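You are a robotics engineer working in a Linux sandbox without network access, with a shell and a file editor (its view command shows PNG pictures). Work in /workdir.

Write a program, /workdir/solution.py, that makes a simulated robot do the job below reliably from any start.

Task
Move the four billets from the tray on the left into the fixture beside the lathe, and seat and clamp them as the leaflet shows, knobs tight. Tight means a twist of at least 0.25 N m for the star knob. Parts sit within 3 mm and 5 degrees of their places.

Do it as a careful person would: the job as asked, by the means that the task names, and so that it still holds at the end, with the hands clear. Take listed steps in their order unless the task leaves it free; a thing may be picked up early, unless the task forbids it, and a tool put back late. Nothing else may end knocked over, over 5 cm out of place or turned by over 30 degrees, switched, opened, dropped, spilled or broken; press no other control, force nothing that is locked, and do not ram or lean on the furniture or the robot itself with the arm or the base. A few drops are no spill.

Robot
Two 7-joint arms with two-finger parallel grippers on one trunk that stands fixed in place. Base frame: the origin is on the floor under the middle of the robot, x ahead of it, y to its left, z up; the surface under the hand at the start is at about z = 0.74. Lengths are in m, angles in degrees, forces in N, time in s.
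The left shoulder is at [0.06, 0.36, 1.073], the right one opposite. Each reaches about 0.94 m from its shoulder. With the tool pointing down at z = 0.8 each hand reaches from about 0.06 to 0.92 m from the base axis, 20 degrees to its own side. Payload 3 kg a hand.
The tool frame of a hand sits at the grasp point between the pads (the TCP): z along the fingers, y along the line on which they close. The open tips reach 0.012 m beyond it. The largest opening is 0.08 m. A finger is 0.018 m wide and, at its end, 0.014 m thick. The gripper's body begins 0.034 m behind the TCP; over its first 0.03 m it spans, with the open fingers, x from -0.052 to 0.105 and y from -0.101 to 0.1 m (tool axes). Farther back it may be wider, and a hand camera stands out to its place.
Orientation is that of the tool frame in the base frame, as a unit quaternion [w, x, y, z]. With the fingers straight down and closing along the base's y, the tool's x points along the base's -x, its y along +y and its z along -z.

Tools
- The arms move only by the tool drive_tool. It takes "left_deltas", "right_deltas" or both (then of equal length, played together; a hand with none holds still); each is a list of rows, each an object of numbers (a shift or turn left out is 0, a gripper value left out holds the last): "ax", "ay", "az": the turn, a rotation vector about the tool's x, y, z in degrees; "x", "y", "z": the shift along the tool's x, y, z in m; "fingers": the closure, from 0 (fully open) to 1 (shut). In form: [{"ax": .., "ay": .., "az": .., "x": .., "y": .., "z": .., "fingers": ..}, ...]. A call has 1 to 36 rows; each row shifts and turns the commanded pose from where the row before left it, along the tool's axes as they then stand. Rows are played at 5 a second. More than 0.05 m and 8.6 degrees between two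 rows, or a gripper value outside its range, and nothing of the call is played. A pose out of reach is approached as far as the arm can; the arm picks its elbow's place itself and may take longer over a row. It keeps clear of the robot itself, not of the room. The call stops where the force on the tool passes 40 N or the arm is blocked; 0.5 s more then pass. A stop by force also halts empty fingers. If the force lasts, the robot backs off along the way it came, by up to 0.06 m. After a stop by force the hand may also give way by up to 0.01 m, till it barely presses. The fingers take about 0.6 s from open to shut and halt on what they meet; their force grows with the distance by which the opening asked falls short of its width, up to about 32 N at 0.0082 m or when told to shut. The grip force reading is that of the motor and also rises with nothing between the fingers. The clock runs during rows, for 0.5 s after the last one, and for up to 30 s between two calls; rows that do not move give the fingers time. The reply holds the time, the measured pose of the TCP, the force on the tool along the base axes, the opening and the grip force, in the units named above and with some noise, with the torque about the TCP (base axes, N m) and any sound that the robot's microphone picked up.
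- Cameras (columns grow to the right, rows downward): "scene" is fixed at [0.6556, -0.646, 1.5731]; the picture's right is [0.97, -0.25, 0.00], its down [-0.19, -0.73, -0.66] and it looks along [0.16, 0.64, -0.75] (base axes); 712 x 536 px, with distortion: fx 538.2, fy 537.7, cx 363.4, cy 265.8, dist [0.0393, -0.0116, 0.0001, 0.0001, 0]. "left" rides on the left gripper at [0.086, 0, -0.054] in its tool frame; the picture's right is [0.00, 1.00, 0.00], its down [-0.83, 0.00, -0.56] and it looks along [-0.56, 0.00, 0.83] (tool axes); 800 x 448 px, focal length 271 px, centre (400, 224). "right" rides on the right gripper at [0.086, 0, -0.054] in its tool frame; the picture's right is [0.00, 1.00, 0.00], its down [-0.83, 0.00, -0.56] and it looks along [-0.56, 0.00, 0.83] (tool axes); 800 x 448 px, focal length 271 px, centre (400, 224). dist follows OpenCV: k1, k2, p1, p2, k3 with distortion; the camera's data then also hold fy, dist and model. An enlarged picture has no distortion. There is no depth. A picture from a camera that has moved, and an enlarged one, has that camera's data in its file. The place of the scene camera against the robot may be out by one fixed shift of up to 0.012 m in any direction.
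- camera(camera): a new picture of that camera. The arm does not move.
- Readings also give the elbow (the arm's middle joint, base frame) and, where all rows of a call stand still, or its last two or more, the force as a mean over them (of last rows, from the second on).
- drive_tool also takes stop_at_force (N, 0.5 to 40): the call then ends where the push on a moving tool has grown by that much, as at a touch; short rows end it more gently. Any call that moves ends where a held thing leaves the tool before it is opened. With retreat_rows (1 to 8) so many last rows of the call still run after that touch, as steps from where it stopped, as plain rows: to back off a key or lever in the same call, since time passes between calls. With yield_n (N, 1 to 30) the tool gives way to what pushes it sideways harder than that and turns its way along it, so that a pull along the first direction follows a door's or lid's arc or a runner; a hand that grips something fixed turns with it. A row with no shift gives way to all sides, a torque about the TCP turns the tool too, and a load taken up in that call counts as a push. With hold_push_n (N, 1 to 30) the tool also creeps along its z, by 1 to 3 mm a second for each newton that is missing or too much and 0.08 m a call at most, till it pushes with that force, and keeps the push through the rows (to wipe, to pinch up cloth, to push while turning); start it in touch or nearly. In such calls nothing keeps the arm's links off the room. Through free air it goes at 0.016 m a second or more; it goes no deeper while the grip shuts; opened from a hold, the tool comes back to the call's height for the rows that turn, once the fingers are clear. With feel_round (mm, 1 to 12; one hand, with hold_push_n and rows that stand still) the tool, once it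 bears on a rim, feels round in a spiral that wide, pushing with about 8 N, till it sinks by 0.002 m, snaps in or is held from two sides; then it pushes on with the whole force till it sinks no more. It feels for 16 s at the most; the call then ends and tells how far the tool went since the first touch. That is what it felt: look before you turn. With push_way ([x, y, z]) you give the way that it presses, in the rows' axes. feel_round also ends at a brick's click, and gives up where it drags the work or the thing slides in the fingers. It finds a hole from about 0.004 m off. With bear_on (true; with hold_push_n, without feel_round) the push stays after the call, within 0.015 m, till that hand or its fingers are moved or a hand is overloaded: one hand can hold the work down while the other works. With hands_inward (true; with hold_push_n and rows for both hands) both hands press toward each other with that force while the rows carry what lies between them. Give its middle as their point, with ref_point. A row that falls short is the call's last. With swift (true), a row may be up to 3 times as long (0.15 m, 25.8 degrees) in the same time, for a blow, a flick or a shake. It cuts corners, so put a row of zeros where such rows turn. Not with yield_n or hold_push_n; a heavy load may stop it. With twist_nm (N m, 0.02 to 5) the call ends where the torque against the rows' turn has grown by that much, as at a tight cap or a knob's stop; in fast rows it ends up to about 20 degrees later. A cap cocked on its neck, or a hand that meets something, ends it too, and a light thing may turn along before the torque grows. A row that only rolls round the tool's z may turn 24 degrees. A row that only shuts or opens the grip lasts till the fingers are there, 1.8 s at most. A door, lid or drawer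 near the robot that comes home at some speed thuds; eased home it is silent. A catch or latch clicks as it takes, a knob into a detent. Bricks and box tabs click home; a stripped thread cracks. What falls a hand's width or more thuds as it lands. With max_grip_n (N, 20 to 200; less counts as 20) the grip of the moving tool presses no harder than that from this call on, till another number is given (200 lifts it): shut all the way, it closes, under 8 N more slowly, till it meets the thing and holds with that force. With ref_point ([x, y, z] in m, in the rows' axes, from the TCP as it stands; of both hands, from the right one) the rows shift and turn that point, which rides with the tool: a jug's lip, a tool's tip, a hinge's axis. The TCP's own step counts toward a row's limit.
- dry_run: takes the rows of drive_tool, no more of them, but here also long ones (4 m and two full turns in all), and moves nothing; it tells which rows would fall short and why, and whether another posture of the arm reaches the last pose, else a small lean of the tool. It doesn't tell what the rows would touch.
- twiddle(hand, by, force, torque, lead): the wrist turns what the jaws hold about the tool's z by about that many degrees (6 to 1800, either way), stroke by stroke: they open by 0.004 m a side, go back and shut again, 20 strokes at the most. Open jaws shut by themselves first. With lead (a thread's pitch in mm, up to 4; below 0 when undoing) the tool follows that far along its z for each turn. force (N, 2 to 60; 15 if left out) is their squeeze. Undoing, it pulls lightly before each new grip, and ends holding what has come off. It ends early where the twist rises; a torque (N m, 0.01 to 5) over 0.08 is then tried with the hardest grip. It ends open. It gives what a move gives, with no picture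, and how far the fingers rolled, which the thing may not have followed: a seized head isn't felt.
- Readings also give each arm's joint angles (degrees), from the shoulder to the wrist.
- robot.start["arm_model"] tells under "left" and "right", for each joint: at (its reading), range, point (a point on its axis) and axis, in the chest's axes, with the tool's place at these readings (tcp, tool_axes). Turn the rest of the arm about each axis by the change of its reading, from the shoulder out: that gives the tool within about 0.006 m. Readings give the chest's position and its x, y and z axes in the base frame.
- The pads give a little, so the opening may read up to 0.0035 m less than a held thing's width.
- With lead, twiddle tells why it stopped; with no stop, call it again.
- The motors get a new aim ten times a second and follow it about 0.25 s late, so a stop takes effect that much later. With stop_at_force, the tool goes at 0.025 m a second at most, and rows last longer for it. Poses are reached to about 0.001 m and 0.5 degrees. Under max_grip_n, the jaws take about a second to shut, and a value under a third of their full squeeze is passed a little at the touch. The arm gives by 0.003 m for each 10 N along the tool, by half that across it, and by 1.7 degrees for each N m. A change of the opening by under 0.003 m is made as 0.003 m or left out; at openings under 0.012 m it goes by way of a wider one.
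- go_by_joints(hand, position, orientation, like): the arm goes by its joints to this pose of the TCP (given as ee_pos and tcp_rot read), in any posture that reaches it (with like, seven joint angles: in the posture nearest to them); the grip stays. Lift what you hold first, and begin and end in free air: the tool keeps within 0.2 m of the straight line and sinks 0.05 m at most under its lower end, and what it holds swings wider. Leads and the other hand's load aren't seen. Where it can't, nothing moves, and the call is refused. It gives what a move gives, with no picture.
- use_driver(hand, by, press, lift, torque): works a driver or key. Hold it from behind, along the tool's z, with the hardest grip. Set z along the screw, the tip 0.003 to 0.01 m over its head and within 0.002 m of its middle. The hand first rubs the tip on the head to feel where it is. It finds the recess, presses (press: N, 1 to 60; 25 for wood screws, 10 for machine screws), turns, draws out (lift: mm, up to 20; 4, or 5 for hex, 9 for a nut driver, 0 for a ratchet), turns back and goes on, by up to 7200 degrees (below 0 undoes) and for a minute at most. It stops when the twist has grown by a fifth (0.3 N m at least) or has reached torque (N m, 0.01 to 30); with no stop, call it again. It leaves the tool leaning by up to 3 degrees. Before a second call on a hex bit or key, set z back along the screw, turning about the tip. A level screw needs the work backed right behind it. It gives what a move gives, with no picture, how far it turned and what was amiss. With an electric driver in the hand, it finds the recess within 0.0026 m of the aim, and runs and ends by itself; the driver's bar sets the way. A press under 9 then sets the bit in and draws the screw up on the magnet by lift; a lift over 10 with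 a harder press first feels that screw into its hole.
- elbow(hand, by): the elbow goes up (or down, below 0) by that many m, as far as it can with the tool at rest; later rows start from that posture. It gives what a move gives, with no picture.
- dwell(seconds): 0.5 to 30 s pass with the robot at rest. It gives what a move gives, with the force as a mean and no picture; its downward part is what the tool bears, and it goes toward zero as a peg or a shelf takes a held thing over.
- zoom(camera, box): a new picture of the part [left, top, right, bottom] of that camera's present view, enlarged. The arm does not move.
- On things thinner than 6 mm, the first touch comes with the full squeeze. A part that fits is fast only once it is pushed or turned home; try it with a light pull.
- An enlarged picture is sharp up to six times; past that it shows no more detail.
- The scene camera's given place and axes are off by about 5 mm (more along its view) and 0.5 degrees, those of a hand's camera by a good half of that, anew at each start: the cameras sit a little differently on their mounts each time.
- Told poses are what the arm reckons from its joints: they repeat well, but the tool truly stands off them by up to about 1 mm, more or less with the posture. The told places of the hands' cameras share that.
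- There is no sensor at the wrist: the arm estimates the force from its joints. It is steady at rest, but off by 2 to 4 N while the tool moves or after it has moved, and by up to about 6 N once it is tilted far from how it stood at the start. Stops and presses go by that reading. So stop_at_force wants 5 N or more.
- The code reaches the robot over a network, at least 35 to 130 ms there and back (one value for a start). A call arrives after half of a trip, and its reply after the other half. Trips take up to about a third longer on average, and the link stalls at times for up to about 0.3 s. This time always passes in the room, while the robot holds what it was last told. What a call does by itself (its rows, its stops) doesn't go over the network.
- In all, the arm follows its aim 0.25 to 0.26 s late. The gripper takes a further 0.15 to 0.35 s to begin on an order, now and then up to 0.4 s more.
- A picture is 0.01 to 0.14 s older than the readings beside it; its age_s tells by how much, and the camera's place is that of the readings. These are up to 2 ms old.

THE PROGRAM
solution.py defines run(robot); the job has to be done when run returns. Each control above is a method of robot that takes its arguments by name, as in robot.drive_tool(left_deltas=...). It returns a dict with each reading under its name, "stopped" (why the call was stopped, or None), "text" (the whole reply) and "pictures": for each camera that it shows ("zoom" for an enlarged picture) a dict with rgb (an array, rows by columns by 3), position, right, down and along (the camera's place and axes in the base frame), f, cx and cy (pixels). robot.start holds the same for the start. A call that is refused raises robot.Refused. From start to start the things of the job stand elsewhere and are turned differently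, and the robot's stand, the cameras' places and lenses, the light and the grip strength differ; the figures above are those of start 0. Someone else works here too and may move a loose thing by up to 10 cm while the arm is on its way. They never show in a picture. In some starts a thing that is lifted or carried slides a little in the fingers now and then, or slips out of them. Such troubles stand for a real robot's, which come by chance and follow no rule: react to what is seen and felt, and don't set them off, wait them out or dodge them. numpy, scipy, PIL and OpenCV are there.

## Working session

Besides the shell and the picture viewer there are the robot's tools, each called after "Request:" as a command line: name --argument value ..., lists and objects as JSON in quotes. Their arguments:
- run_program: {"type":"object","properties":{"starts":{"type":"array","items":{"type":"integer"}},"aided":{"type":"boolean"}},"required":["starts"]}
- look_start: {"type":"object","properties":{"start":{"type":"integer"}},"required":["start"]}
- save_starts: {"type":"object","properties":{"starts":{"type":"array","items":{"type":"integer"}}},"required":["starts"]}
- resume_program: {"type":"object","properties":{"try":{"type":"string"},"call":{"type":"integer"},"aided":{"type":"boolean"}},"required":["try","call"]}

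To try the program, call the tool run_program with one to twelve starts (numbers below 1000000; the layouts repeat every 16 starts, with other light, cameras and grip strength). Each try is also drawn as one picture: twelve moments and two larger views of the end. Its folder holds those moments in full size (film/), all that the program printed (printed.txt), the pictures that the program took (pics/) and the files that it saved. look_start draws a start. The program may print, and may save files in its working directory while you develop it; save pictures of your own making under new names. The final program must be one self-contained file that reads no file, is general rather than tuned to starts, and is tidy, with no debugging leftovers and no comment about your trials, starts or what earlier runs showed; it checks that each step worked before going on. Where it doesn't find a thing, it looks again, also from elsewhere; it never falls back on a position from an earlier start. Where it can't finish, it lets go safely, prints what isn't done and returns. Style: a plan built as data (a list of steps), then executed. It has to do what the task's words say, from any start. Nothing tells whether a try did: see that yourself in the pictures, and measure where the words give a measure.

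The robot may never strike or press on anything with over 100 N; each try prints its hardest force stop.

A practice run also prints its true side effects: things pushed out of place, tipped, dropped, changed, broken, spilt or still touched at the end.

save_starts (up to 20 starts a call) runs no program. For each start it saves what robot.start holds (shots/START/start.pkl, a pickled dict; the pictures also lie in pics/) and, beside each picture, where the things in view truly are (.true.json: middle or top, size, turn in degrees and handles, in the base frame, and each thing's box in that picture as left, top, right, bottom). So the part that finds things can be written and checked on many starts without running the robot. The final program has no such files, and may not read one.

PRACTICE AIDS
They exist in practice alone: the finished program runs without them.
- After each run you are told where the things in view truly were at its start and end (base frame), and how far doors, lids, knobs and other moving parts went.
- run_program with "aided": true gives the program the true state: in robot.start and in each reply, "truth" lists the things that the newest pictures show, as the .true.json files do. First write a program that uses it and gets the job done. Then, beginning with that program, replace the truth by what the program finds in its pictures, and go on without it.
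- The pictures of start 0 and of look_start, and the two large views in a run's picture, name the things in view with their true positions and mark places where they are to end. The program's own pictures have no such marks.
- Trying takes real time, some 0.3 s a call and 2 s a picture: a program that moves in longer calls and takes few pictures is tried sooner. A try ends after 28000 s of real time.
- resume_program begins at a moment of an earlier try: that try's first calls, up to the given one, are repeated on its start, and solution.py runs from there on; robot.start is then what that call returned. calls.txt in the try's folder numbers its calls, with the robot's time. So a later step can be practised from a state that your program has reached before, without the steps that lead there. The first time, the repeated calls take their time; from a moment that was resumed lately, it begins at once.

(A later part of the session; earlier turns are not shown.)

```bash
cd /workdir; cat src/d_vision.py src/e_arm.py
```

```text
# ---------------------------------------------------------------- seeing

FAINT = 0.25  # the least slope of the root of brightness, per pixel, that counts as an edge
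LIKELY = 0.56  # the least likeness at which a thing counts as seen
CLEARLY = 0.07  # the gain in likeness for which a less expected pose is believed
CHANCE = 0.35  # the likeness that wrong poses get by chance
PATCH = 0.0015
NO_SHIFT = np.zeros((1, 3))
FIXTURE_SPREAD, MOUNT_SPREAD = [0.01, 0.01, 0.01, 0, 0, 3], [0.004, 0.004, 0.004, 1, 1, 1]


class Picture:
    """A hand camera's picture. Screens are (solids, pose) pairs that may hide what is looked for."""

    def __init__(self, shot, mount, balance, screen):
        self.told = frame(shot["position"])
        axes = np.transpose([shot["right"], shot["down"], shot["along"]])
        self.told[:3, :3] = Rotation.from_matrix(axes).as_matrix()
        self.mount, self.balance, self.screen = mount, balance, screen
        self.focal, self.centre = float(shot["f"]), np.float32([shot["cx"], shot["cy"]]) - 0.5
        self.rgb = cv2.GaussianBlur(np.float32(shot["rgb"]), (0, 0), 0.8)
        across, down = (cv2.Scharr(np.sqrt(self.rgb + 4), -1, k, 1 - k, scale=1 / 32) for k in (1, 0))
        moments = np.stack([across ** 2 - down ** 2, 2 * across * down, across ** 2 + down ** 2], 2).sum(3)
        moments = cv2.GaussianBlur(moments, (0, 0), 1.0)
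        self.grain = moments[..., :2] / (moments[..., 2:] + FAINT ** 2)

    @property
    def eye(self):
        return (self.told @ self.mount)[:3, 3]

    def project(self, points, shifts=None):
        """The pixels of points; with shifts, a row of them for each shift."""
        camera = self.told @ self.mount
        local = (points - camera[:3, 3]) @ camera[:3, :3]
        if shifts is not None:
            local = np.float32(local) + np.float32(shifts @ camera[:3, :3])[:, None]
        return self.centre + self.focal * local[..., :2] / np.maximum(local[..., 2:], 1e-3)

    def shows(self, points, screens):
        pixels = self.project(points)
        seen = ((pixels > 2) & (pixels < np.array(self.rgb.shape[1::-1]) - 3)).all(1)
        for solids, pose in [self.screen, *screens]:
            seen[seen] = ~hidden(solids + 0.0015, pose, self.eye, points[seen])
        return seen

    @staticmethod
    def sample(image, pixels):
        shaped = np.float32(pixels).reshape(-1, pixels.shape[-2], 2)
        return cv2.remap(image, shaped, None, cv2.INTER_LINEAR).reshape(*pixels.shape[:-1], -1)

    def colours(self, points):
        return self.sample(self.rgb, self.project(points)) * self.balance

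    def has(self, colour, points):
        """At which points the picture has a colour."""
        hsv = cv2.cvtColor(np.float32(self.colours(points)).reshape(1, -1, 3), cv2.COLOR_RGB2HSV).reshape(points.shape)
        hsv[..., 0] = wrapped(hsv[..., 0])
        low, high = np.transpose(colour)
        return ((hsv >= low) & (hsv <= high)).all(-1)

    def edges(self, shape, pose, screens):
        """The shape's edge points that should show, one to a patch of pixels, and their normals in the picture."""
        points, along = shape.edges(pose, self.eye)
        seen = self.shows(apply(pose, points), screens)
        points, along = points[seen & (seen.mean() > 0.3)], along[seen & (seen.mean() > 0.3)]
        pixels = self.project(apply(pose, points))
        run = self.project(apply(pose, points + 1e-4 * along)) - pixels
        patch = self.focal * PATCH / np.linalg.norm(pose[:3, 3] - self.eye)
        _, apart = np.unique(pixels // patch @ [1, 10000], return_index=True)
        return points[apart], unit(run[apart, ::-1] * [1, -1])

    def agreement(self, shape, pose, screens, shifts=NO_SHIFT, most=1000):
        """For each shift of the pose, from 0 to 1, how well the picture's edges run along the shape's at each point."""
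        points, normals = self.edges(shape, pose, screens)
        if not len(points):
            return None
        some = slice(None, None, len(points) // most + 1)
        grain = self.sample(self.grain, self.project(apply(pose, points[some]), shifts))
        across, down = np.float32(normals[some].T)
        return np.maximum(grain[..., 0] * (across ** 2 - down ** 2) + grain[..., 1] * (2 * across * down), 0)

    def match(self, shape, pose, screens, window):
        """Pairs the shape's edge points with the picture's edges within a window (m) of them."""
        points, normals = self.edges(shape, pose, screens)
        if not len(points):
            return points, normals, normals
        scale = self.focal / np.linalg.norm(pose[:3, 3] - self.eye)
        span = max(window * scale, 1.5)
        offsets = steps(span + 1, 0.5)
        pixels = self.project(apply(pose, points))
        tones = self.sample(self.rgb, pixels[:, None] + offsets[:, None] * normals[:, None])
        tones /= 2 * np.sqrt(tones.mean(1, keepdims=True) + 4)
        slope = np.linalg.norm(tones[:, 2:] - tones[:, :-2], axis=2)
        before, peak, after, offsets = slope[:, :-2], slope[:, 1:-1], slope[:, 2:], offsets[2:-2]
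        merit = peak / (peak + 3 * FAINT) * np.exp(-(offsets / span) ** 2)
        merit *= (peak > before) & (peak >= after) & (peak > FAINT)
        rows = np.flatnonzero(merit.max(1) > 0)
        best = (rows, merit[rows].argmax(1))
        offset = offsets[best[1]] + (before[best] - after[best]) / (before[best] + after[best] - 2 * peak[best]) / 4
        return points[rows], pixels[rows] + offset[:, None] * normals[rows], normals[rows] / scale


def likeness(pictures, shape, pose, screens):
    """How like the shape the pictures that show its pose are, from 0 to 1; None if none does."""
    scores = [each.mean() for picture in pictures if (each := picture.agreement(shape, pose, screens)) is not None]
    return float(np.mean(scores)) if scores else None


def fit(pictures, shape, pose, screens, spread, windows=(0.002, 0.0012, 0.0008, 0.0005), axes=np.eye(3)):
    """The pose at which a shape fits the pictures best. The spread tells how far its shift (m) along the axes and its
    turn (degrees) about them may be off; with six more values the mount of the pictures' camera is corrected too."""
    mount = pictures[0].mount

    def suppose(values):
        change = values * spread
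        for picture in pictures if len(spread) > 6 else ():
            picture.mount = mount @ moved(np.eye(4), change[6:9], change[9:])
        return moved(pose, axes @ change[:3], axes @ change[3:6])

    def misses(values):
        guess = suppose(values)
        return np.concatenate([values] + [((picture.project(apply(guess, points)) - pixels) * normals).sum(1) / 0.0005
                                          for picture, (points, pixels, normals) in zip(pictures, matches)])

    values = np.zeros(len(spread))
    for window in windows:
        matches = [picture.match(shape, suppose(values), screens, window) for picture in pictures]
        values = least_squares(misses, values, bounds=(-1, 1), loss="cauchy", f_scale=window / 0.0015, max_nfev=6).x
    return suppose(values)


def locate(pictures, shape, poses, shifts, screens, spread, axes=np.eye(3)):
    """Tries every shift of every pose and fits the most promising; gives the likeness and the pose
    of the one that explains the most edges."""
    def best_shift(pose, shifts):
        seen = [each for picture in pictures if (each := picture.agreement(shape, pose, screens, shifts)) is not None]
        evidence = (np.hstack(seen) - CHANCE).sum(1) if seen else [-np.inf]
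        return max(evidence), moved(pose, shifts[np.argmax(evidence)])

    guesses = sorted((best_shift(pose, shifts @ axes.T) for pose in poses), key=first, reverse=True)[:3]
    fits = [best_shift(fit(pictures, shape, pose, screens, spread, axes=axes), NO_SHIFT) for _, pose in guesses]
    _, pose = max(fits, key=first, default=(0, np.eye(4)))
    return likeness(pictures, shape, pose, screens) or 0.0, pose


def find_fixture(picture, height):
    """Tries the fixture's shape round each small red patch that may be its arrow; None if it fits nowhere."""
    xs, ys = picture.eye[0] + steps(0.5, 0.003), picture.eye[1] + steps(0.5, 0.003)
    cells = grid(xs, ys, [height]).reshape(len(xs), len(ys), 3)
    red = np.uint8(picture.has(RED, cells))
    _, _, sizes, middles = cv2.connectedComponentsWithStats(red)
    arrow = frame((*ARROW.mean(0), 0))
    poses = [frame(cells[round(row), round(column)], heading) @ inverse(arrow)
             for size, (column, row) in zip(sizes[1:, 4], middles[1:]) if 8 < size < 60 for heading in range(0, 360, 3)]
    score, pose = locate([picture], FIXTURE, poses, grid(*[steps(0.004, 0.002)] * 2), [], FIXTURE_SPREAD)
    return pose if score > LIKELY else None


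def reconcile(pictures, rough):
    """The fixture's pose on which one camera's pictures agree, once its mount is corrected in them."""
    shifts = grid(*[steps(0.018, 0.002)] * 2, steps(0.012, 0.004))
    apart = [(picture, *locate([picture], FIXTURE, [rough], shifts, [], FIXTURE_SPREAD)) for picture in pictures]
    rows = [np.c_[np.eye(3), -picture.told[:3, :3], pose[:3, 3] - rough[:3, 3]] for picture, score, pose in apart if score > LIKELY]
    system = np.vstack(rows + [0.1 * np.eye(6, 7)])
    errors = np.linalg.lstsq(system[:, :6], system[:, 6], rcond=None)[0]
    pictures[0].mount = frame(errors[3:])
    return fit(pictures, FIXTURE, moved(rough, errors[:3]), [], FIXTURE_SPREAD + MOUNT_SPREAD,
               (0.004, 0.003, 0.002, 0.001, 0.001))


# ---------------------------------------------------------------- arms
# Hand poses use the tool frame turned over: z runs up the wrist and the camera looks toward x.

FLIP = np.diag([-1.0, 1.0, -1.0, 1.0])
OPENING = 0.08
CAMERA, SIGHT = np.array([-0.086, 0, 0.054]), np.array([0.56, 0, -0.83])
SPIRAL = [0.0005 * np.sqrt(k) * np.array([np.cos(2.4 * k), np.sin(2.4 * k), 0]) for k in range(24)]
WRIST_BACK, WRIST_ASIDE, WRIST_RADIUS, ARM_LENGTH = 0.207, 0.088, 0.06, 0.7193


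class Hand:
    """The room that a hand takes up at an opening."""

    BODY = [  # x, y and z ranges
        ((-0.0185, 0.0185), (-0.103, 0.103), (0.035, 0.115)),
        ((-0.032, 0.032), (-0.032, 0.032), (0.094, 0.115)),  # flange
        ((-0.060, 0.060), (-0.085, 0.085), (0.112, 0.200)),  # last link
        ((0.018, 0.053), (-0.017, 0.017), (0.046, 0.084)),  # box opposite the camera
        ((-0.060, -0.030), (-0.007, 0.007), (0.079, 0.102)),  # camera stalk
        ((-0.090, -0.060), (-0.007, 0.007), (0.068, 0.092)),
        ((-0.112, -0.075), (-0.014, 0.014), (0.049, 0.085)),  # camera
    ]
    FINGER = [  # y counts outward from the pad's face
        ((-0.0095, 0.0095), (0.000, 0.015), (-0.0108, 0.009)),
        ((-0.0105, 0.0105), (0.004, 0.022), (0.009, 0.018)),
        ((-0.0110, 0.0110), (0.008, 0.027), (0.018, 0.036)),
    ]

    def __init__(self, opening):
        fingers = [(xs, side * (opening / 2 + np.array(ys)), zs) for xs, ys, zs in self.FINGER for side in (1, -1)]
        corners = np.array([grid(*box) for box in fingers + self.BODY])
        self.solids, self.skin = hull(corners), np.vstack(corners)
        self.in_view = self.solids[:len(fingers) + 1]


class Arm:
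    """Moves one arm through absolute hand poses and takes its camera's pictures."""

    def __init__(self, robot, name):
        self.robot, self.name, self.reading = robot, name, robot.start
        self.side = 1 if name == "left" else -1
        model = robot.start["arm_model"][name]
        self.shoulder = np.add(robot.start["chest position"], model["point"][1])
        self.middle = self.side * np.mean(model["range"][6])
        self.rest = frame(self.shoulder + (0.42, 0.08 * self.side, -0.03))
        self.start_afresh()
        self.mount, self.balance = np.eye(4), np.full(3, 1 / 255)
        self.fixture = None  # as this arm reckons it
        self.load = None  # the move whose thing is in the jaws

    def read(self, what):
        return self.reading[f"{self.name}_{what}"]

    def measured(self):
        pose = frame(self.read("ee_pos"))
        pose[:3, :3] = Rotation.from_quat(np.roll(self.read("tcp_rot"), -1)).as_matrix()
        return pose @ FLIP

    def start_afresh(self):
        """The motors aim at the pose that is wanted, corrected by a trim."""
        self.pose, self.trim, self.aim = self.measured(), np.eye(4), self.measured() @ FLIP

    def picture(self, shot):
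        return Picture(shot, self.mount, self.balance, (Hand(self.read("grip_width")).in_view, self.measured()))

    def look(self):
        return self.picture(self.robot.camera(camera=self.name)["pictures"][self.name])

    def wrist(self, poses):
        """Where the wrist is when the arm reaches for a pose as directly as it can."""
        up = poses[..., :3, 2]
        behind = poses[..., :3, 3] + WRIST_BACK * up
        aside = behind - self.shoulder
        return behind - WRIST_ASIDE * unit(aside - (aside * up).sum(-1, keepdims=True) * up)

    def slack(self, poses):
        """The reach that is left at a pose."""
        return ARM_LENGTH - np.linalg.norm(self.wrist(poses) - self.shoulder, axis=-1)

    def twist(self, poses):
        """Degrees between the last joint at a pose and the middle of its range."""
        return wrapped(bearing(poses[..., :3, 0]) - bearing(poses[..., :3, 3] - self.shoulder) - self.middle)

    def comfort(self, poses):
        """From 0 to 1: how easily the arm takes up a pose."""
        _, tilt, roll = angles(poses)
        outward = unit((poses[..., :3, 3] - self.shoulder) * [1, 1, 0])
        twist = abs(self.twist(poses)) + np.degrees(abs(np.cross(poses[..., :3, 2], outward)[..., 2]))
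        ease = np.minimum(np.sqrt(np.maximum(self.slack(poses), 0) / 0.025), (158 - twist) / 40).clip(0, 1)
        return ease * (abs(roll) < 12) * (-62 < tilt) * (tilt < 46) * (1 - abs(tilt) / 150 - twist / 1500)

    def drawn_in(self, pose, by):
        return moved(pose, by * unit((self.shoulder - pose[:3, 3]) * [1, 1, 0]))

    def viewpoint(self, target, away, swing, tilt):
        """A pose from which the camera looks at a target, as far as the arm reaches."""
        pose = frame((0, 0, 0), bearing(target - self.shoulder) + swing * self.side, tilt)
        pose[:3, 3] = target - apply(pose, CAMERA + away * SIGHT)
        while self.slack(pose) < 0.03:
            pose = self.drawn_in(pose, 0.01)
        return pose

    def line(self, start, goal, shift, turn=8.0):
        """Poses from start to goal, so far apart at most, turning the way that the wrist allows."""
        before, after = angles(start), angles(goal)
        swing = self.twist(goal) - self.twist(start)
        after[0] = before[0] + swing + wrapped(after[0] - before[0] - swing)
        way = goal[:3, 3] - start[:3, 3]
        count = int(np.ceil(max(np.linalg.norm(way) / shift, np.linalg.norm(after - before) / turn, 1e-6)))
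        return [frame(start[:3, 3] + way * share, *(before + (after - before) * share))
                for share in np.arange(1, count + 1) / count]

    def drive(self, rows, **options):
        self.reading = self.robot.drive_tool(**{f"{self.name}_deltas": rows}, **options)
        return self.reading["stopped"]

    def row_to(self, pose):
        """The robot rounds its rows; what one row loses by that, the next makes up."""
        step = inverse(self.aim) @ pose @ self.trim @ FLIP
        shift, turn = step[:3, 3].round(4), turn_of(step).round(2)
        self.pose, self.aim = pose, self.aim @ moved(np.eye(4), shift, turn)
        return dict(zip(("x", "y", "z", "ax", "ay", "az"), map(float, [*shift, *turn])))

    def follow(self, poses, **options):
        """Plays the poses; tells why the arm stopped short, if it did."""
        for begin in range(0, len(poses), 36):
            if stopped := self.drive([self.row_to(pose) for pose in poses[begin:begin + 36]], **options):
                self.start_afresh()
                return stopped
        return None

    def travel(self, *legs):
        """Goes through free air to one pose after another, each at its speed, easing off at each."""
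        for legs in (legs, legs[-1:]):
            poses, before = [], self.pose
            for corner, speed in legs:
                if not np.allclose(before, corner, atol=1e-5):
                    leg = self.line(before, corner, speed / 5)
                    poses += leg[:-1] + self.line(([before] + leg)[-2], corner, speed / 10, 4.0) + [corner]
                    before = corner
            if stopped := self.follow(poses):
                raise Trouble(f"the {self.name} arm {stopped}")
            if distance(self.pose, self.measured()) < 0.004:
                return
            self.start_afresh()
        raise Trouble(f"the {self.name} arm fell short")

    def settle(self, goal):
        """Takes up a nearby pose as exactly as the arm can."""
        for _ in range(3):
            self.travel((goal, 0.04))
            miss = inverse(self.pose) @ self.measured()
            if np.linalg.norm(miss[:3, 3]) < 0.0004 and np.linalg.norm(turn_of(miss)) < 0.35:
                return
            correction = moved(np.eye(4), 0.7 * miss[:3, 3], 0.7 * turn_of(miss))
            self.pose, self.trim = self.pose @ correction, inverse(correction) @ self.trim

    def feel(self, goal, force):
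        """Goes slowly toward a pose until it meets this force; gives the way that is left."""
        self.follow(self.line(self.pose, goal, 0.004), stop_at_force=force)
        return distance(self.measured(), goal)

    def ease_down(self, goal):
        """Lowers the hand in short steps and feels round where the held part catches; tells whether it got there."""
        aside = np.zeros(3)
        for pose in self.line(self.pose, goal, 0.0025):
            for probe in SPIRAL:
                if self.follow([moved(pose, aside + probe)]):
                    return False
                if self.measured()[2, 3] < max(pose[2, 3] + 0.0015, goal[2, 3] + 0.0025):
                    aside += probe
                    break
            else:
                return False
        return True

    def set_fingers(self, opening):
        self.drive([{"fingers": float(np.clip(1 - opening / OPENING, 0, 1))}] * 2)
        return self.read("grip_width")

    def pull_up(self, goal, idle):
        """Turns the hand toward a pose bit by bit until the twist on it is ample; gives the greatest that it felt."""
        twist = 0.0
        for pose in self.line(self.pose, goal, 0.01, 3.0):
            if twist > AMPLE_TWIST or self.follow([pose]):
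                break
            twist = max(twist, self.read("moment")[2] - idle)
        return twist
```

```bash
cd /workdir; cat src/f_bench.py src/g_moves.py
```

```text
# ---------------------------------------------------------------- the bench

CELL, TILE, SIGHT_RANGE = 0.006, 0.06, 0.55
AMPLE = 0.016  # more room than this is not measured
LOW_CLUTTER = 0.02  # the height of tray rims and the like
BOARD_SLOPE, BOARD_HEIGHT = 2.8, 0.27  # of the standing leaflet


@dataclass(eq=False)
class Thing:
    part: Part
    pose: np.ndarray
    seated: bool = False

    @property
    def skin(self):
        return apply(self.pose, self.part.shape.skin)


def spins(part):
    """Turns about its own axis that the jaws don't tell apart, though a picture does."""
    return turns(15)[:4] if part is KNOB else [UPRIGHT]


def unspun(part, pose, like):
    """A measured pose, turned about the part's own axis to be like another, where the jaws don't mind that turn."""
    return pose if part is STRAP else pose @ frame(heading=-bearing((inverse(like) @ pose)[:3, 0]))


def looseness(part, level):
    """How far the fit of a part may stray from where it is thought to be."""
    tip = 0 if level else 8
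    return [0.005, 0.005, 0.004, tip, tip, 8 if part.period or tip else 0]


def tipped(part, pose):
    """A part's pose, tipped every way about its middle."""
    middle = frame(part.shape.middle)
    return [pose @ middle @ frame(tilt=tilt, roll=roll) @ spin @ inverse(middle)
            for tilt, roll, _ in grid(*[steps(24, 8)] * 2) if np.hypot(tilt, roll) < 26 for spin in spins(part)]


def measure(pictures, part, pose, screens):
    """The likeness and the pose of a part near a pose; that it is tipped or raised has to show clearly."""
    plain = locate(pictures, part.shape, pose @ spins(part), grid(*[steps(0.008, 0.001)] * 2), screens,
                   looseness(part, level=lean(pose) < 0.5))
    free = locate(pictures, part.shape, tipped(part, pose), grid(*[steps(0.008, 0.002)] * 2, np.arange(-3, 13, 3) / 1000),
                  screens, looseness(part, level=False))
    return free if free[0] > plain[0] + CLEARLY else plain


class Bench:
    """What is known of the bench: the fixture, the parts, and where the top is bare."""

    def __init__(self, fixture):
        self.fixture, self.things, self.bumps = fixture, [], []
        self.level = fixture[2, 3] - PLATE[2]
        xs, ys = fixture[0, 3] + steps(0.3, CELL), fixture[1, 3] + steps(0.6, CELL)
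        self.cells = grid(xs, ys, [self.level]).reshape(len(xs), len(ys), 3)
        self.seen, self.bare, self.pale = np.zeros((3, len(xs), len(ys)), bool)
        self.clutter = self.boards = np.zeros((0, 3))

    def others(self, thing):
        return [other for other in self.things if other is not thing]

    def screens(self, but=None):
        return [(FIXTURE.solids, self.fixture)] + [(thing.part.shape.solids, thing.pose) for thing in self.others(but)]

    def obstacles(self, but=None):
        return np.vstack([apply(self.fixture, FIXTURE.skin), self.boards, *self.bumps] + [thing.skin for thing in self.others(but)])

    def missing(self, part):
        needed = sum(step.action == "seat" and step.part is part for step in PLAN)
        return needed - sum(thing.part is part for thing in self.things)

    def resting(self, part, spot, posture=UPRIGHT):
        """The pose of a part that lies on the bench, or on the fixture, with its middle over a spot."""
        skin = apply(posture, part.shape.skin)
        on_plate = (np.abs(apply(inverse(self.fixture), spot)[:2]) < np.array(PLATE[:2]) / 2).all()
        return moved(posture, (*(spot - apply(posture, part.shape.middle))[:2], self.level + on_plate * PLATE[2] - skin[:, 2].min()))

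    def coloured(self, pictures, part, pose):
        """Whether the upward faces of a part at a pose have its colour in any of the pictures."""
        faces = apply(pose, part.shape.skin[part.shape.normals @ pose[2, :3] > 0.6])
        seen = [(picture, faces[picture.shows(faces, self.screens())]) for picture in pictures]
        return any(len(points) > 5 and picture.has(part.colour, points).mean() > 0.55 for picture, points in seen)

    def places(self, picture, part, posture, stand):
        """Poses of a part in a posture, each with the shifts at which the picture has something of its colour."""
        shifts, probes = grid(*[steps(TILE / 2, 0.002)] * 2), ring(part.grips[0].width / 2 - 0.003, 8)
        spots = apply(self.fixture, grid(steps(0.24, TILE), steps(0.54, TILE)))
        period = part.period if abs(posture[2, 2]) > 0.99 else 360
        for spot in spots[np.linalg.norm(spots - picture.eye, axis=1) < SIGHT_RANGE]:
            crown = (*spot[:2], stand + apply(self.resting(part, spot, posture), part.shape.skin)[:, 2].max())
            likely = shifts[picture.has(part.colour, crown + shifts[:, None] + probes).mean(1) > 0.3]
            likely = likely[picture.shows(crown + likely, self.screens()[1:])]
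            for heading in range(0, period or 1, 6) if len(likely) else ():
                yield raised(self.resting(part, spot, frame(heading=heading) @ posture), stand), likely

    def seats(self, part):
        """Poses of a part that has fallen into one of its seats or stuck there, each with a few shifts."""
        shifts = grid(*[steps(0.004, 0.002)] * 2, np.arange(0, part.travel + 0.002, 0.002))
        for step, (tilt, roll), spin in itertools.product(PLAN, grid(*[steps(6, 6)] * 2)[:, :2], spins(part)):
            if step.part is part:
                yield step.seat(self.fixture) @ frame(tilt=tilt, roll=roll) @ spin, shifts

    def search(self, pictures, part, places, level):
        """Adds the missing parts of a kind that the pictures show at any of the places given for each."""
        guesses, tried = [], []
        for picture in pictures if self.missing(part) else ():
            for pose, shifts in places(picture):
                each = picture.agreement(part.shape, pose, [], shifts, most=70)
                scores = np.zeros(1) if each is None else each.mean(1)
                guesses += [(scores[best], moved(pose, shifts[best])) for best in np.argsort(-scores)[:9]
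                            if scores[best] > max(0.85 * scores.max(), 0.7 * LIKELY)]
        for _, pose in sorted(guesses, key=first, reverse=True):
            if (len(tried) < 6 + 4 * self.missing(part) and self.vacant(part, pose, 0.01)
                    and not any(np.allclose(pose, other, atol=0.006) for other in tried)):
                tried.append(pose)
        fits = [locate(pictures, part.shape, [pose], NO_SHIFT, self.screens(), looseness(part, level)) if level
                else measure(pictures, part, pose, self.screens()) for pose in tried]
        for score, pose in sorted(fits, key=first, reverse=True):
            if self.missing(part) and score > LIKELY and self.vacant(part, pose, 0.004) and self.coloured(pictures, part, pose):
                self.things.append(Thing(part, pose))

    def vacant(self, part, pose, give):
        """Whether a part could be at a pose without reaching further than this into the bench or another thing."""
        skin, middle = apply(pose, part.shape.skin), apply(pose, [part.shape.middle])
        sockets = apply(self.fixture, [(*at[:2], 0) for at in (*POCKETS.values(), *STUDS.values())])
        if abs(pose[2, 2]) > 0.85 and cdist(middle[:, :2], sockets[:, :2]).min() < 0.012:
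            return all(thing.part is not part or distance(thing.pose, pose) > 0.02 for thing in self.things)
        return (skin[:, 2].min() > self.level - give
                and all(gaps(solids, at, np.vstack([skin, middle])).min() > -give for solids, at in self.screens()))

    def take_stock(self, pictures, thorough):
        """Drops the loose parts that the pictures don't bear out, and looks for those that are missing."""
        for thing in [thing for thing in self.things if not thing.seated]:
            score = likeness(pictures, thing.part.shape, thing.pose, self.screens(thing))
            if score is not None and score < 0.8 * LIKELY:
                self.things.remove(thing)
        for part in PARTS:
            self.search(pictures, part, lambda picture: self.places(picture, part, UPRIGHT, part.stands[0]), level=True)
        for part in PARTS if thorough else ():
            ways = [(UPRIGHT, stand) for stand in part.stands] + [(posture, 0.002) for posture in part.falls]
            self.search(pictures, part, lambda picture: itertools.chain(
                self.seats(part), *[self.places(picture, part, *way) for way in ways]), level=False)

    def chart(self, pictures):
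        """Marks where the pictures show bare wood, low clutter and standing boards."""
        cells = self.cells.reshape(-1, 3)
        seen, bare, pale = np.zeros((3, len(cells)), bool)
        for picture in pictures:
            shown, tone = picture.shows(cells, self.screens()), picture.colours(cells) / WOOD + 1e-3
            seen |= shown
            bare |= shown & (tone.max(1) < 1.22 * tone.min(1)) & (tone.min(1) > 0.4) & (tone.max(1) < 1.6)
            pale |= shown & picture.has(PALE, cells)
        for known, news in ((self.seen, seen), (self.bare, bare), (self.pale, pale)):
            known.flat[seen] = news[seen]
        taken = cv2.morphologyEx(np.uint8(self.seen & ~self.bare), cv2.MORPH_OPEN, np.ones((2, 2)), anchor=(0, 0))
        rims = (cv2.dilate(taken, None) > 0) & (cv2.dilate(np.uint8(self.bare), None, iterations=2) > 0)
        self.clutter = self.cells[self.seen & ~self.bare & rims] + LOW_CLUTTER * UP
        board = cv2.morphologyEx(np.uint8(self.pale), cv2.MORPH_OPEN, np.ones((3, 3)))
        board = cv2.morphologyEx(board, cv2.MORPH_CLOSE, np.ones((11, 11)))
        inset = CELL * cv2.distanceTransform(board, cv2.DIST_L2, 5)
        self.boards = (self.cells + np.minimum(BOARD_SLOPE * inset, BOARD_HEIGHT)[..., None] * UP)[inset > 0.015]

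    def free_spots(self, arms, but):
        """A few bare spots with room round them that both arms reach."""
        cells = self.cells.reshape(-1, 3)
        room = CELL * cv2.distanceTransform(np.uint8(self.bare), cv2.DIST_L2, 5).ravel()
        for solids, pose in self.screens(but):
            room = np.minimum(room, gaps(solids, raised(pose, -0.01), cells))
        farthest = np.max([np.linalg.norm((cells - arm.shoulder)[:, :2], axis=1) for arm in arms], 0)
        merit = np.where(room > 0.04, 1 + np.minimum(room, 0.065) - 0.5 * np.maximum(farthest - 0.72, 0), 0)
        spots = []
        while len(spots) < 4 and merit.max() > 0:
            spots.append(cells[merit.argmax()])
            merit[np.linalg.norm(cells - spots[-1], axis=1) < 0.08] = 0
        return spots

    def gap(self, shape, pose, points):
        """The room between a shape at a pose and the nearest of these points or the bench."""
        skin = apply(pose, shape.skin)
        low, high = skin.min(0), skin.max(0)
        for axis in (2, 1, 0):
            points = points.compress((points[:, axis] > low[axis] - AMPLE) & (points[:, axis] < high[axis] + AMPLE), 0)
        return gaps(shape.solids, pose, points).min(initial=low[2] - self.level)

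    def arm_gap(self, arm, hand, pose, points):
        wrist = arm.wrist(pose)
        nearest = cdist([wrist], points).min(initial=wrist[2] - self.level)
        return min(self.gap(hand, pose, points), nearest - WRIST_RADIUS)

    def route(self, arm, goal):
        """Corners of a way up, across and down to a goal that stays in reach and clear of everything."""
        load = arm.load
        hand, points = Hand(arm.read("grip_width")), np.vstack([self.obstacles(load and load.thing), self.clutter])
        low, high = sorted((arm.pose[2, 3], goal[2, 3]))
        for height in [*np.arange(high, high + 0.25, 0.015), *np.arange(high - 0.015, low - 0.015, -0.015)]:
            start, end = (raised(pose, max(height - pose[2, 3], 0)) for pose in (arm.pose, goal))
            slack = max(min(arm.slack(start), arm.slack(end), 0.01) - 0.001, min(arm.slack(arm.pose) - 0.005, 0))
            for by in (0, 0.07, 0.14, 0.21):
                corners = [start, arm.drawn_in(start, by), arm.drawn_in(end, by), end]
                path = [start] + [pose for a, b in zip(corners, corners[1:]) for pose in arm.line(a, b, 0.015)]
                if (arm.slack(np.array(path)).min() > slack
                        and all(self.arm_gap(arm, hand, pose, points) > 0.015 for pose in path)
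                        and all(self.gap(load.thing.part.shape, pose @ load.held, points) > 0.015 for pose in path if load)):
                    return corners + [goal]
        raise Trouble(f"the {arm.name} arm has no free way")


# ---------------------------------------------------------------- choosing how to move a part

SPARE_TO_TAKE, SPARE_TO_LET_GO = 0.014, 0.008  # opening of the jaws beyond a part's width
SET_DOWN_GAP = 0.002
GOOD_ENOUGH = 0.12, 0.025, 0.01  # the merit that ends the search for a way with no stopover, with one and with two
DETOUR = 0.35  # what a stopover leaves of the merit


@dataclass
class Move:
    merit: float
    arm: Arm
    thing: Thing
    width: float  # between the jaws
    held: np.ndarray  # the part's pose in the hand
    start: np.ndarray  # the part's pose where it is taken,
    target: np.ndarray  # where it is let go,
    rest: np.ndarray  # and where it comes to rest
    final: bool


def stances(part, pose, holds):
    """The hand's poses on a part: for each hold, one for each of the part's turns."""
    if 3 < lean(pose) < 177 and not part.period or 45 < lean(pose) < 135 and part is KNOB:
        pose = pose @ frame(heading=bearing(pose[2, :3]))
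    return pose @ part.turns @ holds[:, None]


def ample(gap):
    """From 0 to 1: how easily a hand gets by with this much room."""
    return np.clip((gap - 0.0005) / 0.008, 0, 1)


def promise(bench, arm, hand, poses):
    """The merit that hand poses would have on a bare bench."""
    return arm.comfort(poses) * ample((poses[..., 2, :3] @ hand.skin.T).min(-1) + poses[..., 2, 3] - bench.level)


def best_stance(bench, arm, hand, poses, points, to_beat=0.0):
    """The merit and the pose of the best of these hand poses for reach and for room."""
    bounds, best = promise(bench, arm, hand, poses), (0.0, None)
    for index in np.argsort(-bounds):
        if bounds[index] <= max(best[0], to_beat):
            break
        pose = poses[index]
        merit = min(bounds[index], arm.comfort(pose) * ample(bench.arm_gap(arm, hand, pose, points)))
        if merit > best[0]:
            best = max(best, (merit * np.clip(bench.gap(hand, pose, bench.clutter) / 0.004, 0.1, 1), pose), key=first)
    return best


def best_move(bench, arms, thing, ends, final):
    """The best move of a thing, given a target and a rest for each arm; None if there is none."""
    part, best = thing.part, None
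    without = bench.obstacles(thing)
    everything = np.vstack([without, thing.skin])
    for grip, (arm, (target, rest)) in itertools.product(part.grips[:1] if final else part.grips, zip(arms, ends)):
        picks, puts = stances(part, thing.pose, grip.holds), stances(part, target, grip.holds)
        taking, leaving = Hand(grip.width + SPARE_TO_TAKE), Hand(grip.width + SPARE_TO_LET_GO)
        bounds = promise(bench, arm, taking, picks).max(1) * promise(bench, arm, leaving, puts).max(1)
        for index in np.argsort(-bounds):
            if bounds[index] <= merit_of(best):
                break
            take, pick = best_stance(bench, arm, taking, picks[index], everything, merit_of(best))
            if take > merit_of(best):
                leave, put = best_stance(bench, arm, leaving, puts[index], without, merit_of(best) / take)
                if take * leave > merit_of(best):
                    held = inverse(grip.holds[index])
                    best = Move(take * leave, arm, thing, grip.width, held, pick @ held, put @ held, rest, final)
    return best


def stopovers(bench, arms, thing, lying):
    """Targets on the bench from which a thing may be taken anew, each with the pose in which it comes to rest."""
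    part = thing.part
    postures = [(turn @ LYING, turn @ part.falls[0]) for turn in turns(45)] if lying else [(UPRIGHT, UPRIGHT)]
    return [(raised(bench.resting(part, spot, held), SET_DOWN_GAP), bench.resting(part, spot, free))
            for spot in bench.free_spots(arms, thing) for held, free in postures]


def next_move(bench, arms, things, seats, stops=2):
    """The move that brings one of these things to a seat, or else the first move of a way there; None if there is none."""
    ends = [(raised(seat, things[0].part.drop), seat) for seat in seats]
    best = max((best_move(bench, arms, thing, ends, final=True) for thing in things), key=merit_of)
    for later_stops, thing in itertools.product(range(stops), things):
        if best and (best.merit > GOOD_ENOUGH[later_stops] or later_stops and lean(best.start) < 45):
            break
        for end in stopovers(bench, arms, thing, lying=later_stops):
            move = best_move(bench, arms, thing, [end] * len(arms), final=False)
            if DETOUR * merit_of(move) > merit_of(best):
                laid_out, thing.pose = thing.pose, move.rest
                move.merit *= DETOUR * merit_of(next_move(bench, arms, [thing], seats, later_stops))
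                thing.pose = laid_out
                best = max(best, move, key=merit_of)
                if best is move and move.merit > GOOD_ENOUGH[later_stops + 1]:
                    break
    return best if merit_of(best) else None


def merit_of(move):
    return move.merit if move else 0.0
```

```bash
cd /workdir; cat src/h_job.py
```

```text
# ---------------------------------------------------------------- doing the job

TABLE_HEIGHT = 0.74
FIXTURE_VIEWS = [(0.24, 65, -5), (0.28, 0, 15), (0.26, 0, -20), (0.24, -60, -10), (0.24, -115, 0)]  # away, swing, tilt
SURVEY_VIEWS = [(0.36, 0, -15), (0.30, -50, -15), (0.32, 45, -10), (0.26, -10, 5), (0.30, -100, -20)]
CLOSE_VIEW = (0.17, 0, 5)
ATTEMPTS = 10
ABOVE_STUDS = 0.095  # over the plate; from there no stud hides a held part from the camera
HOLD_SPREAD = [0.0025, 0.0018, 0.002, 0.5, 3, 3]


class Job:
    def __init__(self, robot):
        self.robot = robot
        self.arms = [Arm(robot, "right"), Arm(robot, "left")]
        self.bench = None
        self.views = itertools.cycle(SURVEY_VIEWS)
        self.focus = None  # where the part in work was last known to be

    # ---- getting about

    def go(self, arm, goal):
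        for other in self.arms:
            if other is not arm and distance(other.pose, other.rest) > 0.01:
                self.go_alone(other, other.rest)
        self.go_alone(arm, goal)

    def go_alone(self, arm, goal):
        up, *across, down = self.bench.route(arm, goal) if self.bench else [arm.pose, goal, goal]
        arm.travel((up, 0.08), *[(corner, 0.16 if arm.load else 0.22) for corner in across], (down, 0.08))

    def view(self, arm, target, view):
        self.go(arm, arm.viewpoint(target, *view))
        return arm.look()

    def nearest_arm(self, spot):
        return min(self.arms, key=lambda arm: np.linalg.norm(arm.shoulder - spot))

    # ---- finding things

    def find_fixture(self):
        height = TABLE_HEIGHT + PLATE[2]
        at_start = (arm.picture(self.robot.start["pictures"][arm.name]) for arm in self.arms)
        elsewhere = (self.view(arm, np.array([0.75, aside * arm.side, height]), view)
                     for view in SURVEY_VIEWS[:3] for arm in self.arms for aside in (0.1, 0.35))
        for picture in itertools.chain(at_start, elsewhere):
            fixture = find_fixture(picture, height)
            if fixture is not None:
                return fixture
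        raise Trouble("the fixture is nowhere to be seen")

    def calibrate(self, arm, rough):
        """Finds the fixture exactly, together with the place and the colour cast of the arm's camera."""
        for extra in (0.0, 0.04):
            pictures = [self.view(arm, rough[:3, 3], (away + extra, swing, tilt)) for away, swing, tilt in FIXTURE_VIEWS]
            fixture = reconcile(pictures, rough)
            if all((likeness([picture], FIXTURE, fixture, []) or 0) > LIKELY for picture in pictures):
                around = apply(fixture, ring(0.17, 72) - PLATE[2] * UP)
                wood = np.vstack([picture.colours(around)[picture.shows(around, [(FIXTURE.solids, fixture)])]
                                  for picture in pictures])
                arm.fixture, arm.mount, arm.balance = fixture, pictures[0].mount, arm.balance * WOOD / np.median(wood, 0)
                for picture in pictures:
                    picture.balance = arm.balance
                return pictures
        raise Trouble(f"the {arm.name} camera's pictures of the fixture do not agree")

    def side_of(self, arm):
        return self.bench.fixture[:3, 3] + (0, 0.27 * arm.side, -0.01)

    def prepare(self):
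        rough = self.find_fixture()
        close, wide = [], []
        for arm in self.arms:
            arm.set_fingers(OPENING)
            close += self.calibrate(arm, rough)
            self.bench = Bench(arm.fixture)
            wide += [self.view(arm, self.side_of(arm), view) for view in SURVEY_VIEWS[:2]]
        self.bench.take_stock(wide, thorough=False)
        self.bench.chart(close + wide)
        self.look_round([])

    def look_round(self, spots):
        """Looks at these spots, and then elsewhere for as long as any part is missing."""
        elsewhere = [self.side_of(arm) for arm in self.arms] + [self.bench.fixture[:3, 3]]
        for count, spot in enumerate(spots + elsewhere):
            if count >= len(spots) and not any(self.bench.missing(part) for part in PARTS):
                return
            arm = self.nearest_arm(spot)
            pictures = [self.view(arm, spot, next(self.views)) for _ in range(2)]
            self.bench.take_stock(pictures, thorough=True)
            self.bench.chart(pictures)

    def check_on(self, arm, thing):
        """Measures a thing that lies near where it is thought to be."""
        score, thing.pose = measure([arm.look()], thing.part, thing.pose, self.bench.screens(thing))
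        if score < 0.9 * LIKELY:
            self.bench.things.remove(thing)
            raise Trouble(f"the {thing.part.name} is not where it should be")

    def check_hold(self, arm):
        """Measures how the part sits in the jaws; gives the shift by which the same picture corrects the fixture."""
        move, hand, picture = arm.load, arm.measured(), arm.look()
        part, screens = move.thing.part, self.bench.screens(move.thing)
        poses = [hand @ frame(tilt=tilt) @ move.held @ spin for tilt in steps(30, 3) for spin in spins(part)]
        slides = np.arange(-0.004, 0.012, 0.0005)[:, None] * -hand[2, :3]
        score, pose = locate([picture], part.shape, poses, slides, screens, HOLD_SPREAD, hand[:3, :3])
        if score < 0.8 * LIKELY:
            raise Trouble(f"the {part.name} does not sit in the jaws as it should")
        move.held = inverse(hand) @ unspun(part, pose, hand @ move.held)
        fixture = fit([picture], FIXTURE, arm.fixture, screens[1:] + [(part.shape.solids, pose)], [0.002] * 3 + [0] * 3)
        return (fixture - arm.fixture)[:3, 3]

    def is_at(self, arm, thing, step):
        self.check_on(arm, thing)
        seat = step.seat(arm.fixture)
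        askew = wrapped(angles(thing.pose)[0] - angles(seat)[0], 180) if thing.part is STRAP else 0
        return distance(thing.pose, seat) < 0.0028 and lean(thing.pose) < 4 and abs(askew) < 4

    # ---- moving parts

    def reach_down(self, arm, grasp, what):
        """Lowers the open hand on to a part, and remembers the place of anything that it meets instead."""
        arm.settle(raised(grasp, 0.025))
        if arm.feel(grasp, 10) > 0.003:
            tips = grid([0], (arm.read("grip_width") / 2 + 0.007) * np.array([-1, 1]), [-0.012])
            self.bench.bumps.append(apply(arm.measured(), tips))
            raise Trouble(f"the hand met something on its way to the {what.name}")
        arm.travel((grasp, 0.03))

    def take(self, move):
        """Tells whether the thing was still there to be taken as planned."""
        arm, thing, part = move.arm, move.thing, move.thing.part
        thing.pose, self.focus = move.start, move.start[:3, 3]
        arm.set_fingers(move.width + SPARE_TO_TAKE)
        self.go(arm, raised(move.start @ inverse(move.held), 0.05))
        self.check_on(arm, thing)
        found = unspun(part, thing.pose, move.start)
        if distance(found, move.start) > 0.004 or np.linalg.norm(turn_of(inverse(found) @ move.start)) > 6:
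            return False
        self.reach_down(arm, found @ inverse(move.held), part)
        if abs(arm.set_fingers(0) - move.width) > 0.004:
            raise Trouble(f"the jaws did not close on the {part.name}")
        arm.load = move
        self.bench.bumps.clear()
        return True

    def lower(self, move):
        """Brings the held part over its target, lines it up and lowers it."""
        arm, part = move.arm, move.thing.part
        travel = part.travel - part.drop if move.final else 0.004
        for _ in range(3):
            put = move.target @ inverse(move.held)
            self.go(arm, raised(put, max(travel + 0.008, arm.fixture[2, 3] + ABOVE_STUDS - put[2, 3])))
            self.focus = move.target[:3, 3]
            shift = self.check_hold(arm)
            put = moved(move.target, shift * move.final) @ inverse(move.held)
            hand = Hand(move.width + SPARE_TO_LET_GO)
            if not arm.comfort(put) or self.bench.arm_gap(arm, hand, put, self.bench.obstacles(move.thing)) < -0.002:
                raise Trouble(f"the {part.name} has slid too far in the jaws")
            arm.travel((raised(put, travel + 0.003), 0.08))
            arm.settle(arm.pose)
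            there = arm.ease_down(put)
            if abs(arm.read("grip_width") - move.width) > 0.004:
                raise Trouble(f"the {part.name} has slipped out")
            if there:
                return
            arm.travel((raised(arm.pose, put[2, 3] + travel + 0.008 - arm.pose[2, 3]), 0.03))
        raise Trouble(f"the {part.name} does not go in")

    def let_go(self, arm, pose):
        arm.set_fingers(arm.load.width + SPARE_TO_LET_GO)
        arm.load.thing.pose, arm.load = pose, None
        arm.travel((raised(arm.pose, 0.05), 0.06))

    def seat(self, step):
        """Makes one move toward seating a part; tells whether it is seated."""
        part, seat = step.part, step.seat(self.bench.fixture)
        loose = [thing for thing in self.bench.things if thing.part is part and not thing.seated]
        if not loose:
            raise Trouble(f"no {part.name} is to be seen")
        thing = min(loose, key=lambda thing: distance(thing.pose, seat))
        if distance(thing.pose, seat) < 0.004:
            arm = self.nearest_arm(seat[:3, 3])
            self.go(arm, arm.viewpoint(seat[:3, 3], *CLOSE_VIEW))
            thing.seated = self.is_at(arm, thing, step)
            if thing.seated:
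                return True
        seats = [step.seat(arm.fixture) for arm in self.arms]
        move = next_move(self.bench, self.arms, [thing] if distance(thing.pose, seat) < 0.07 else loose, seats)
        if not move:
            self.bench.bumps.clear()
            raise Trouble(f"no hand can bring a {part.name} to its place")
        if not self.take(move):
            return False
        self.lower(move)
        self.let_go(move.arm, move.rest)
        move.thing.seated = move.final and self.is_at(move.arm, move.thing, step)
        return move.thing.seated

    def tighten(self, step):
        """Runs a knob down its stud, stroke by stroke, and pulls it up; tells whether it ends tight on its strap."""
        thing = min(self.bench.things, key=lambda thing: distance(thing.pose, step.seat(self.bench.fixture)))
        arm, grip = self.nearest_arm(thing.pose[:3, 3]), KNOB.grips[0]
        self.focus = middle = step.seat(arm.fixture)[:3, 3] - grip.depth * UP
        begin, third, end = (frame(middle - share * STROKE_LEAD * UP, bearing(middle - arm.shoulder) + (0.5 - share) * STROKE,
                                   STROKE_TILT) for share in (0, 0.4, 1))
        arm.set_fingers(grip.width + SPARE_TO_TAKE)
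        self.go(arm, raised(begin, 0.04))
        self.reach_down(arm, begin, KNOB)
        idle, resisted, twist = [], False, 0.0
        while twist < SURE_TWIST and len(idle) < STROKES:
            arm.settle(begin)
            idle.append(arm.read("moment")[2])
            if abs(arm.set_fingers(0) - grip.width) > 0.004:
                raise Trouble("the jaws did not close on the star knob")
            twist = arm.pull_up(third, np.mean(idle)) if resisted else 0.0
            resisted = not resisted and arm.follow(arm.line(begin, end, 0.01), twist_nm=SURE_TWIST)
            arm.set_fingers(grip.width + SPARE_TO_TAKE)
        arm.travel((raised(arm.pose, 0.05), 0.06))
        thing.pose = step.seat(arm.fixture)
        return self.is_at(arm, thing, step) and twist >= SURE_TWIST

    # ---- when things go wrong

    def free_hands(self):
        """Sets down what a hand still holds, and lifts the hands clear."""
        for arm in self.arms:
            if arm.load and abs(arm.set_fingers(0) - arm.load.width) < 0.004:
                self.set_down(arm)
            elif arm.load:
                self.bench.things.remove(arm.load.thing)
                self.focus, arm.load = arm.pose[:3, 3], None
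            if distance(arm.pose, arm.rest) > 0.01:
                arm.set_fingers(arm.read("grip_width") + SPARE_TO_LET_GO)
                self.go_alone(arm, arm.rest)

    def set_down(self, arm):
        """Puts the held part on a free spot, upright if it can be, or else back where it came from."""
        move = arm.load
        hand, points, hold = Hand(move.width + SPARE_TO_LET_GO), self.bench.obstacles(move.thing), inverse(move.held)
        put, rest = move.start @ hold, move.start
        for lying in (True, False):
            merit, pose, settled = max(((*best_stance(self.bench, arm, hand, stances(move.thing.part, target, hold[None])[0], points), settled)
                                        for target, settled in stopovers(self.bench, self.arms, move.thing, lying)), key=first, default=(0, 0, 0))
            put, rest = (pose, settled) if merit else (put, rest)
        self.focus = put[:3, 3]
        self.go(arm, raised(put, 0.015))
        arm.feel(raised(put, -0.003), 7)
        self.let_go(arm, rest)

    def carry_out(self, step):
        troubled = False
        for _ in range(ATTEMPTS):
            try:
                if troubled:
                    self.free_hands()
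                    self.look_round([self.focus * [1, 1, 0] + self.bench.fixture[2, 3] * UP])
                    troubled = False
                if getattr(self, step.action)(step):
                    return
            except Trouble as trouble:
                print(f"{step}: {trouble}")
                troubled = True
        raise Trouble(f"could not {step}")


def run(robot):
    job, to_do = Job(robot), list(PLAN)
    try:
        job.prepare()
        while to_do:
            job.carry_out(to_do[0])
            print(f"done: {to_do.pop(0)}")
    except (Trouble, robot.Refused) as trouble:
        print(f"Stopping: {trouble}")
        print("Not done: " + "; ".join(map(str, to_do)))
    for _ in range(3):
        try:
            job.free_hands()
            return
        except (Trouble, robot.Refused) as trouble:
            print(f"The hands are not clear yet: {trouble}")
```

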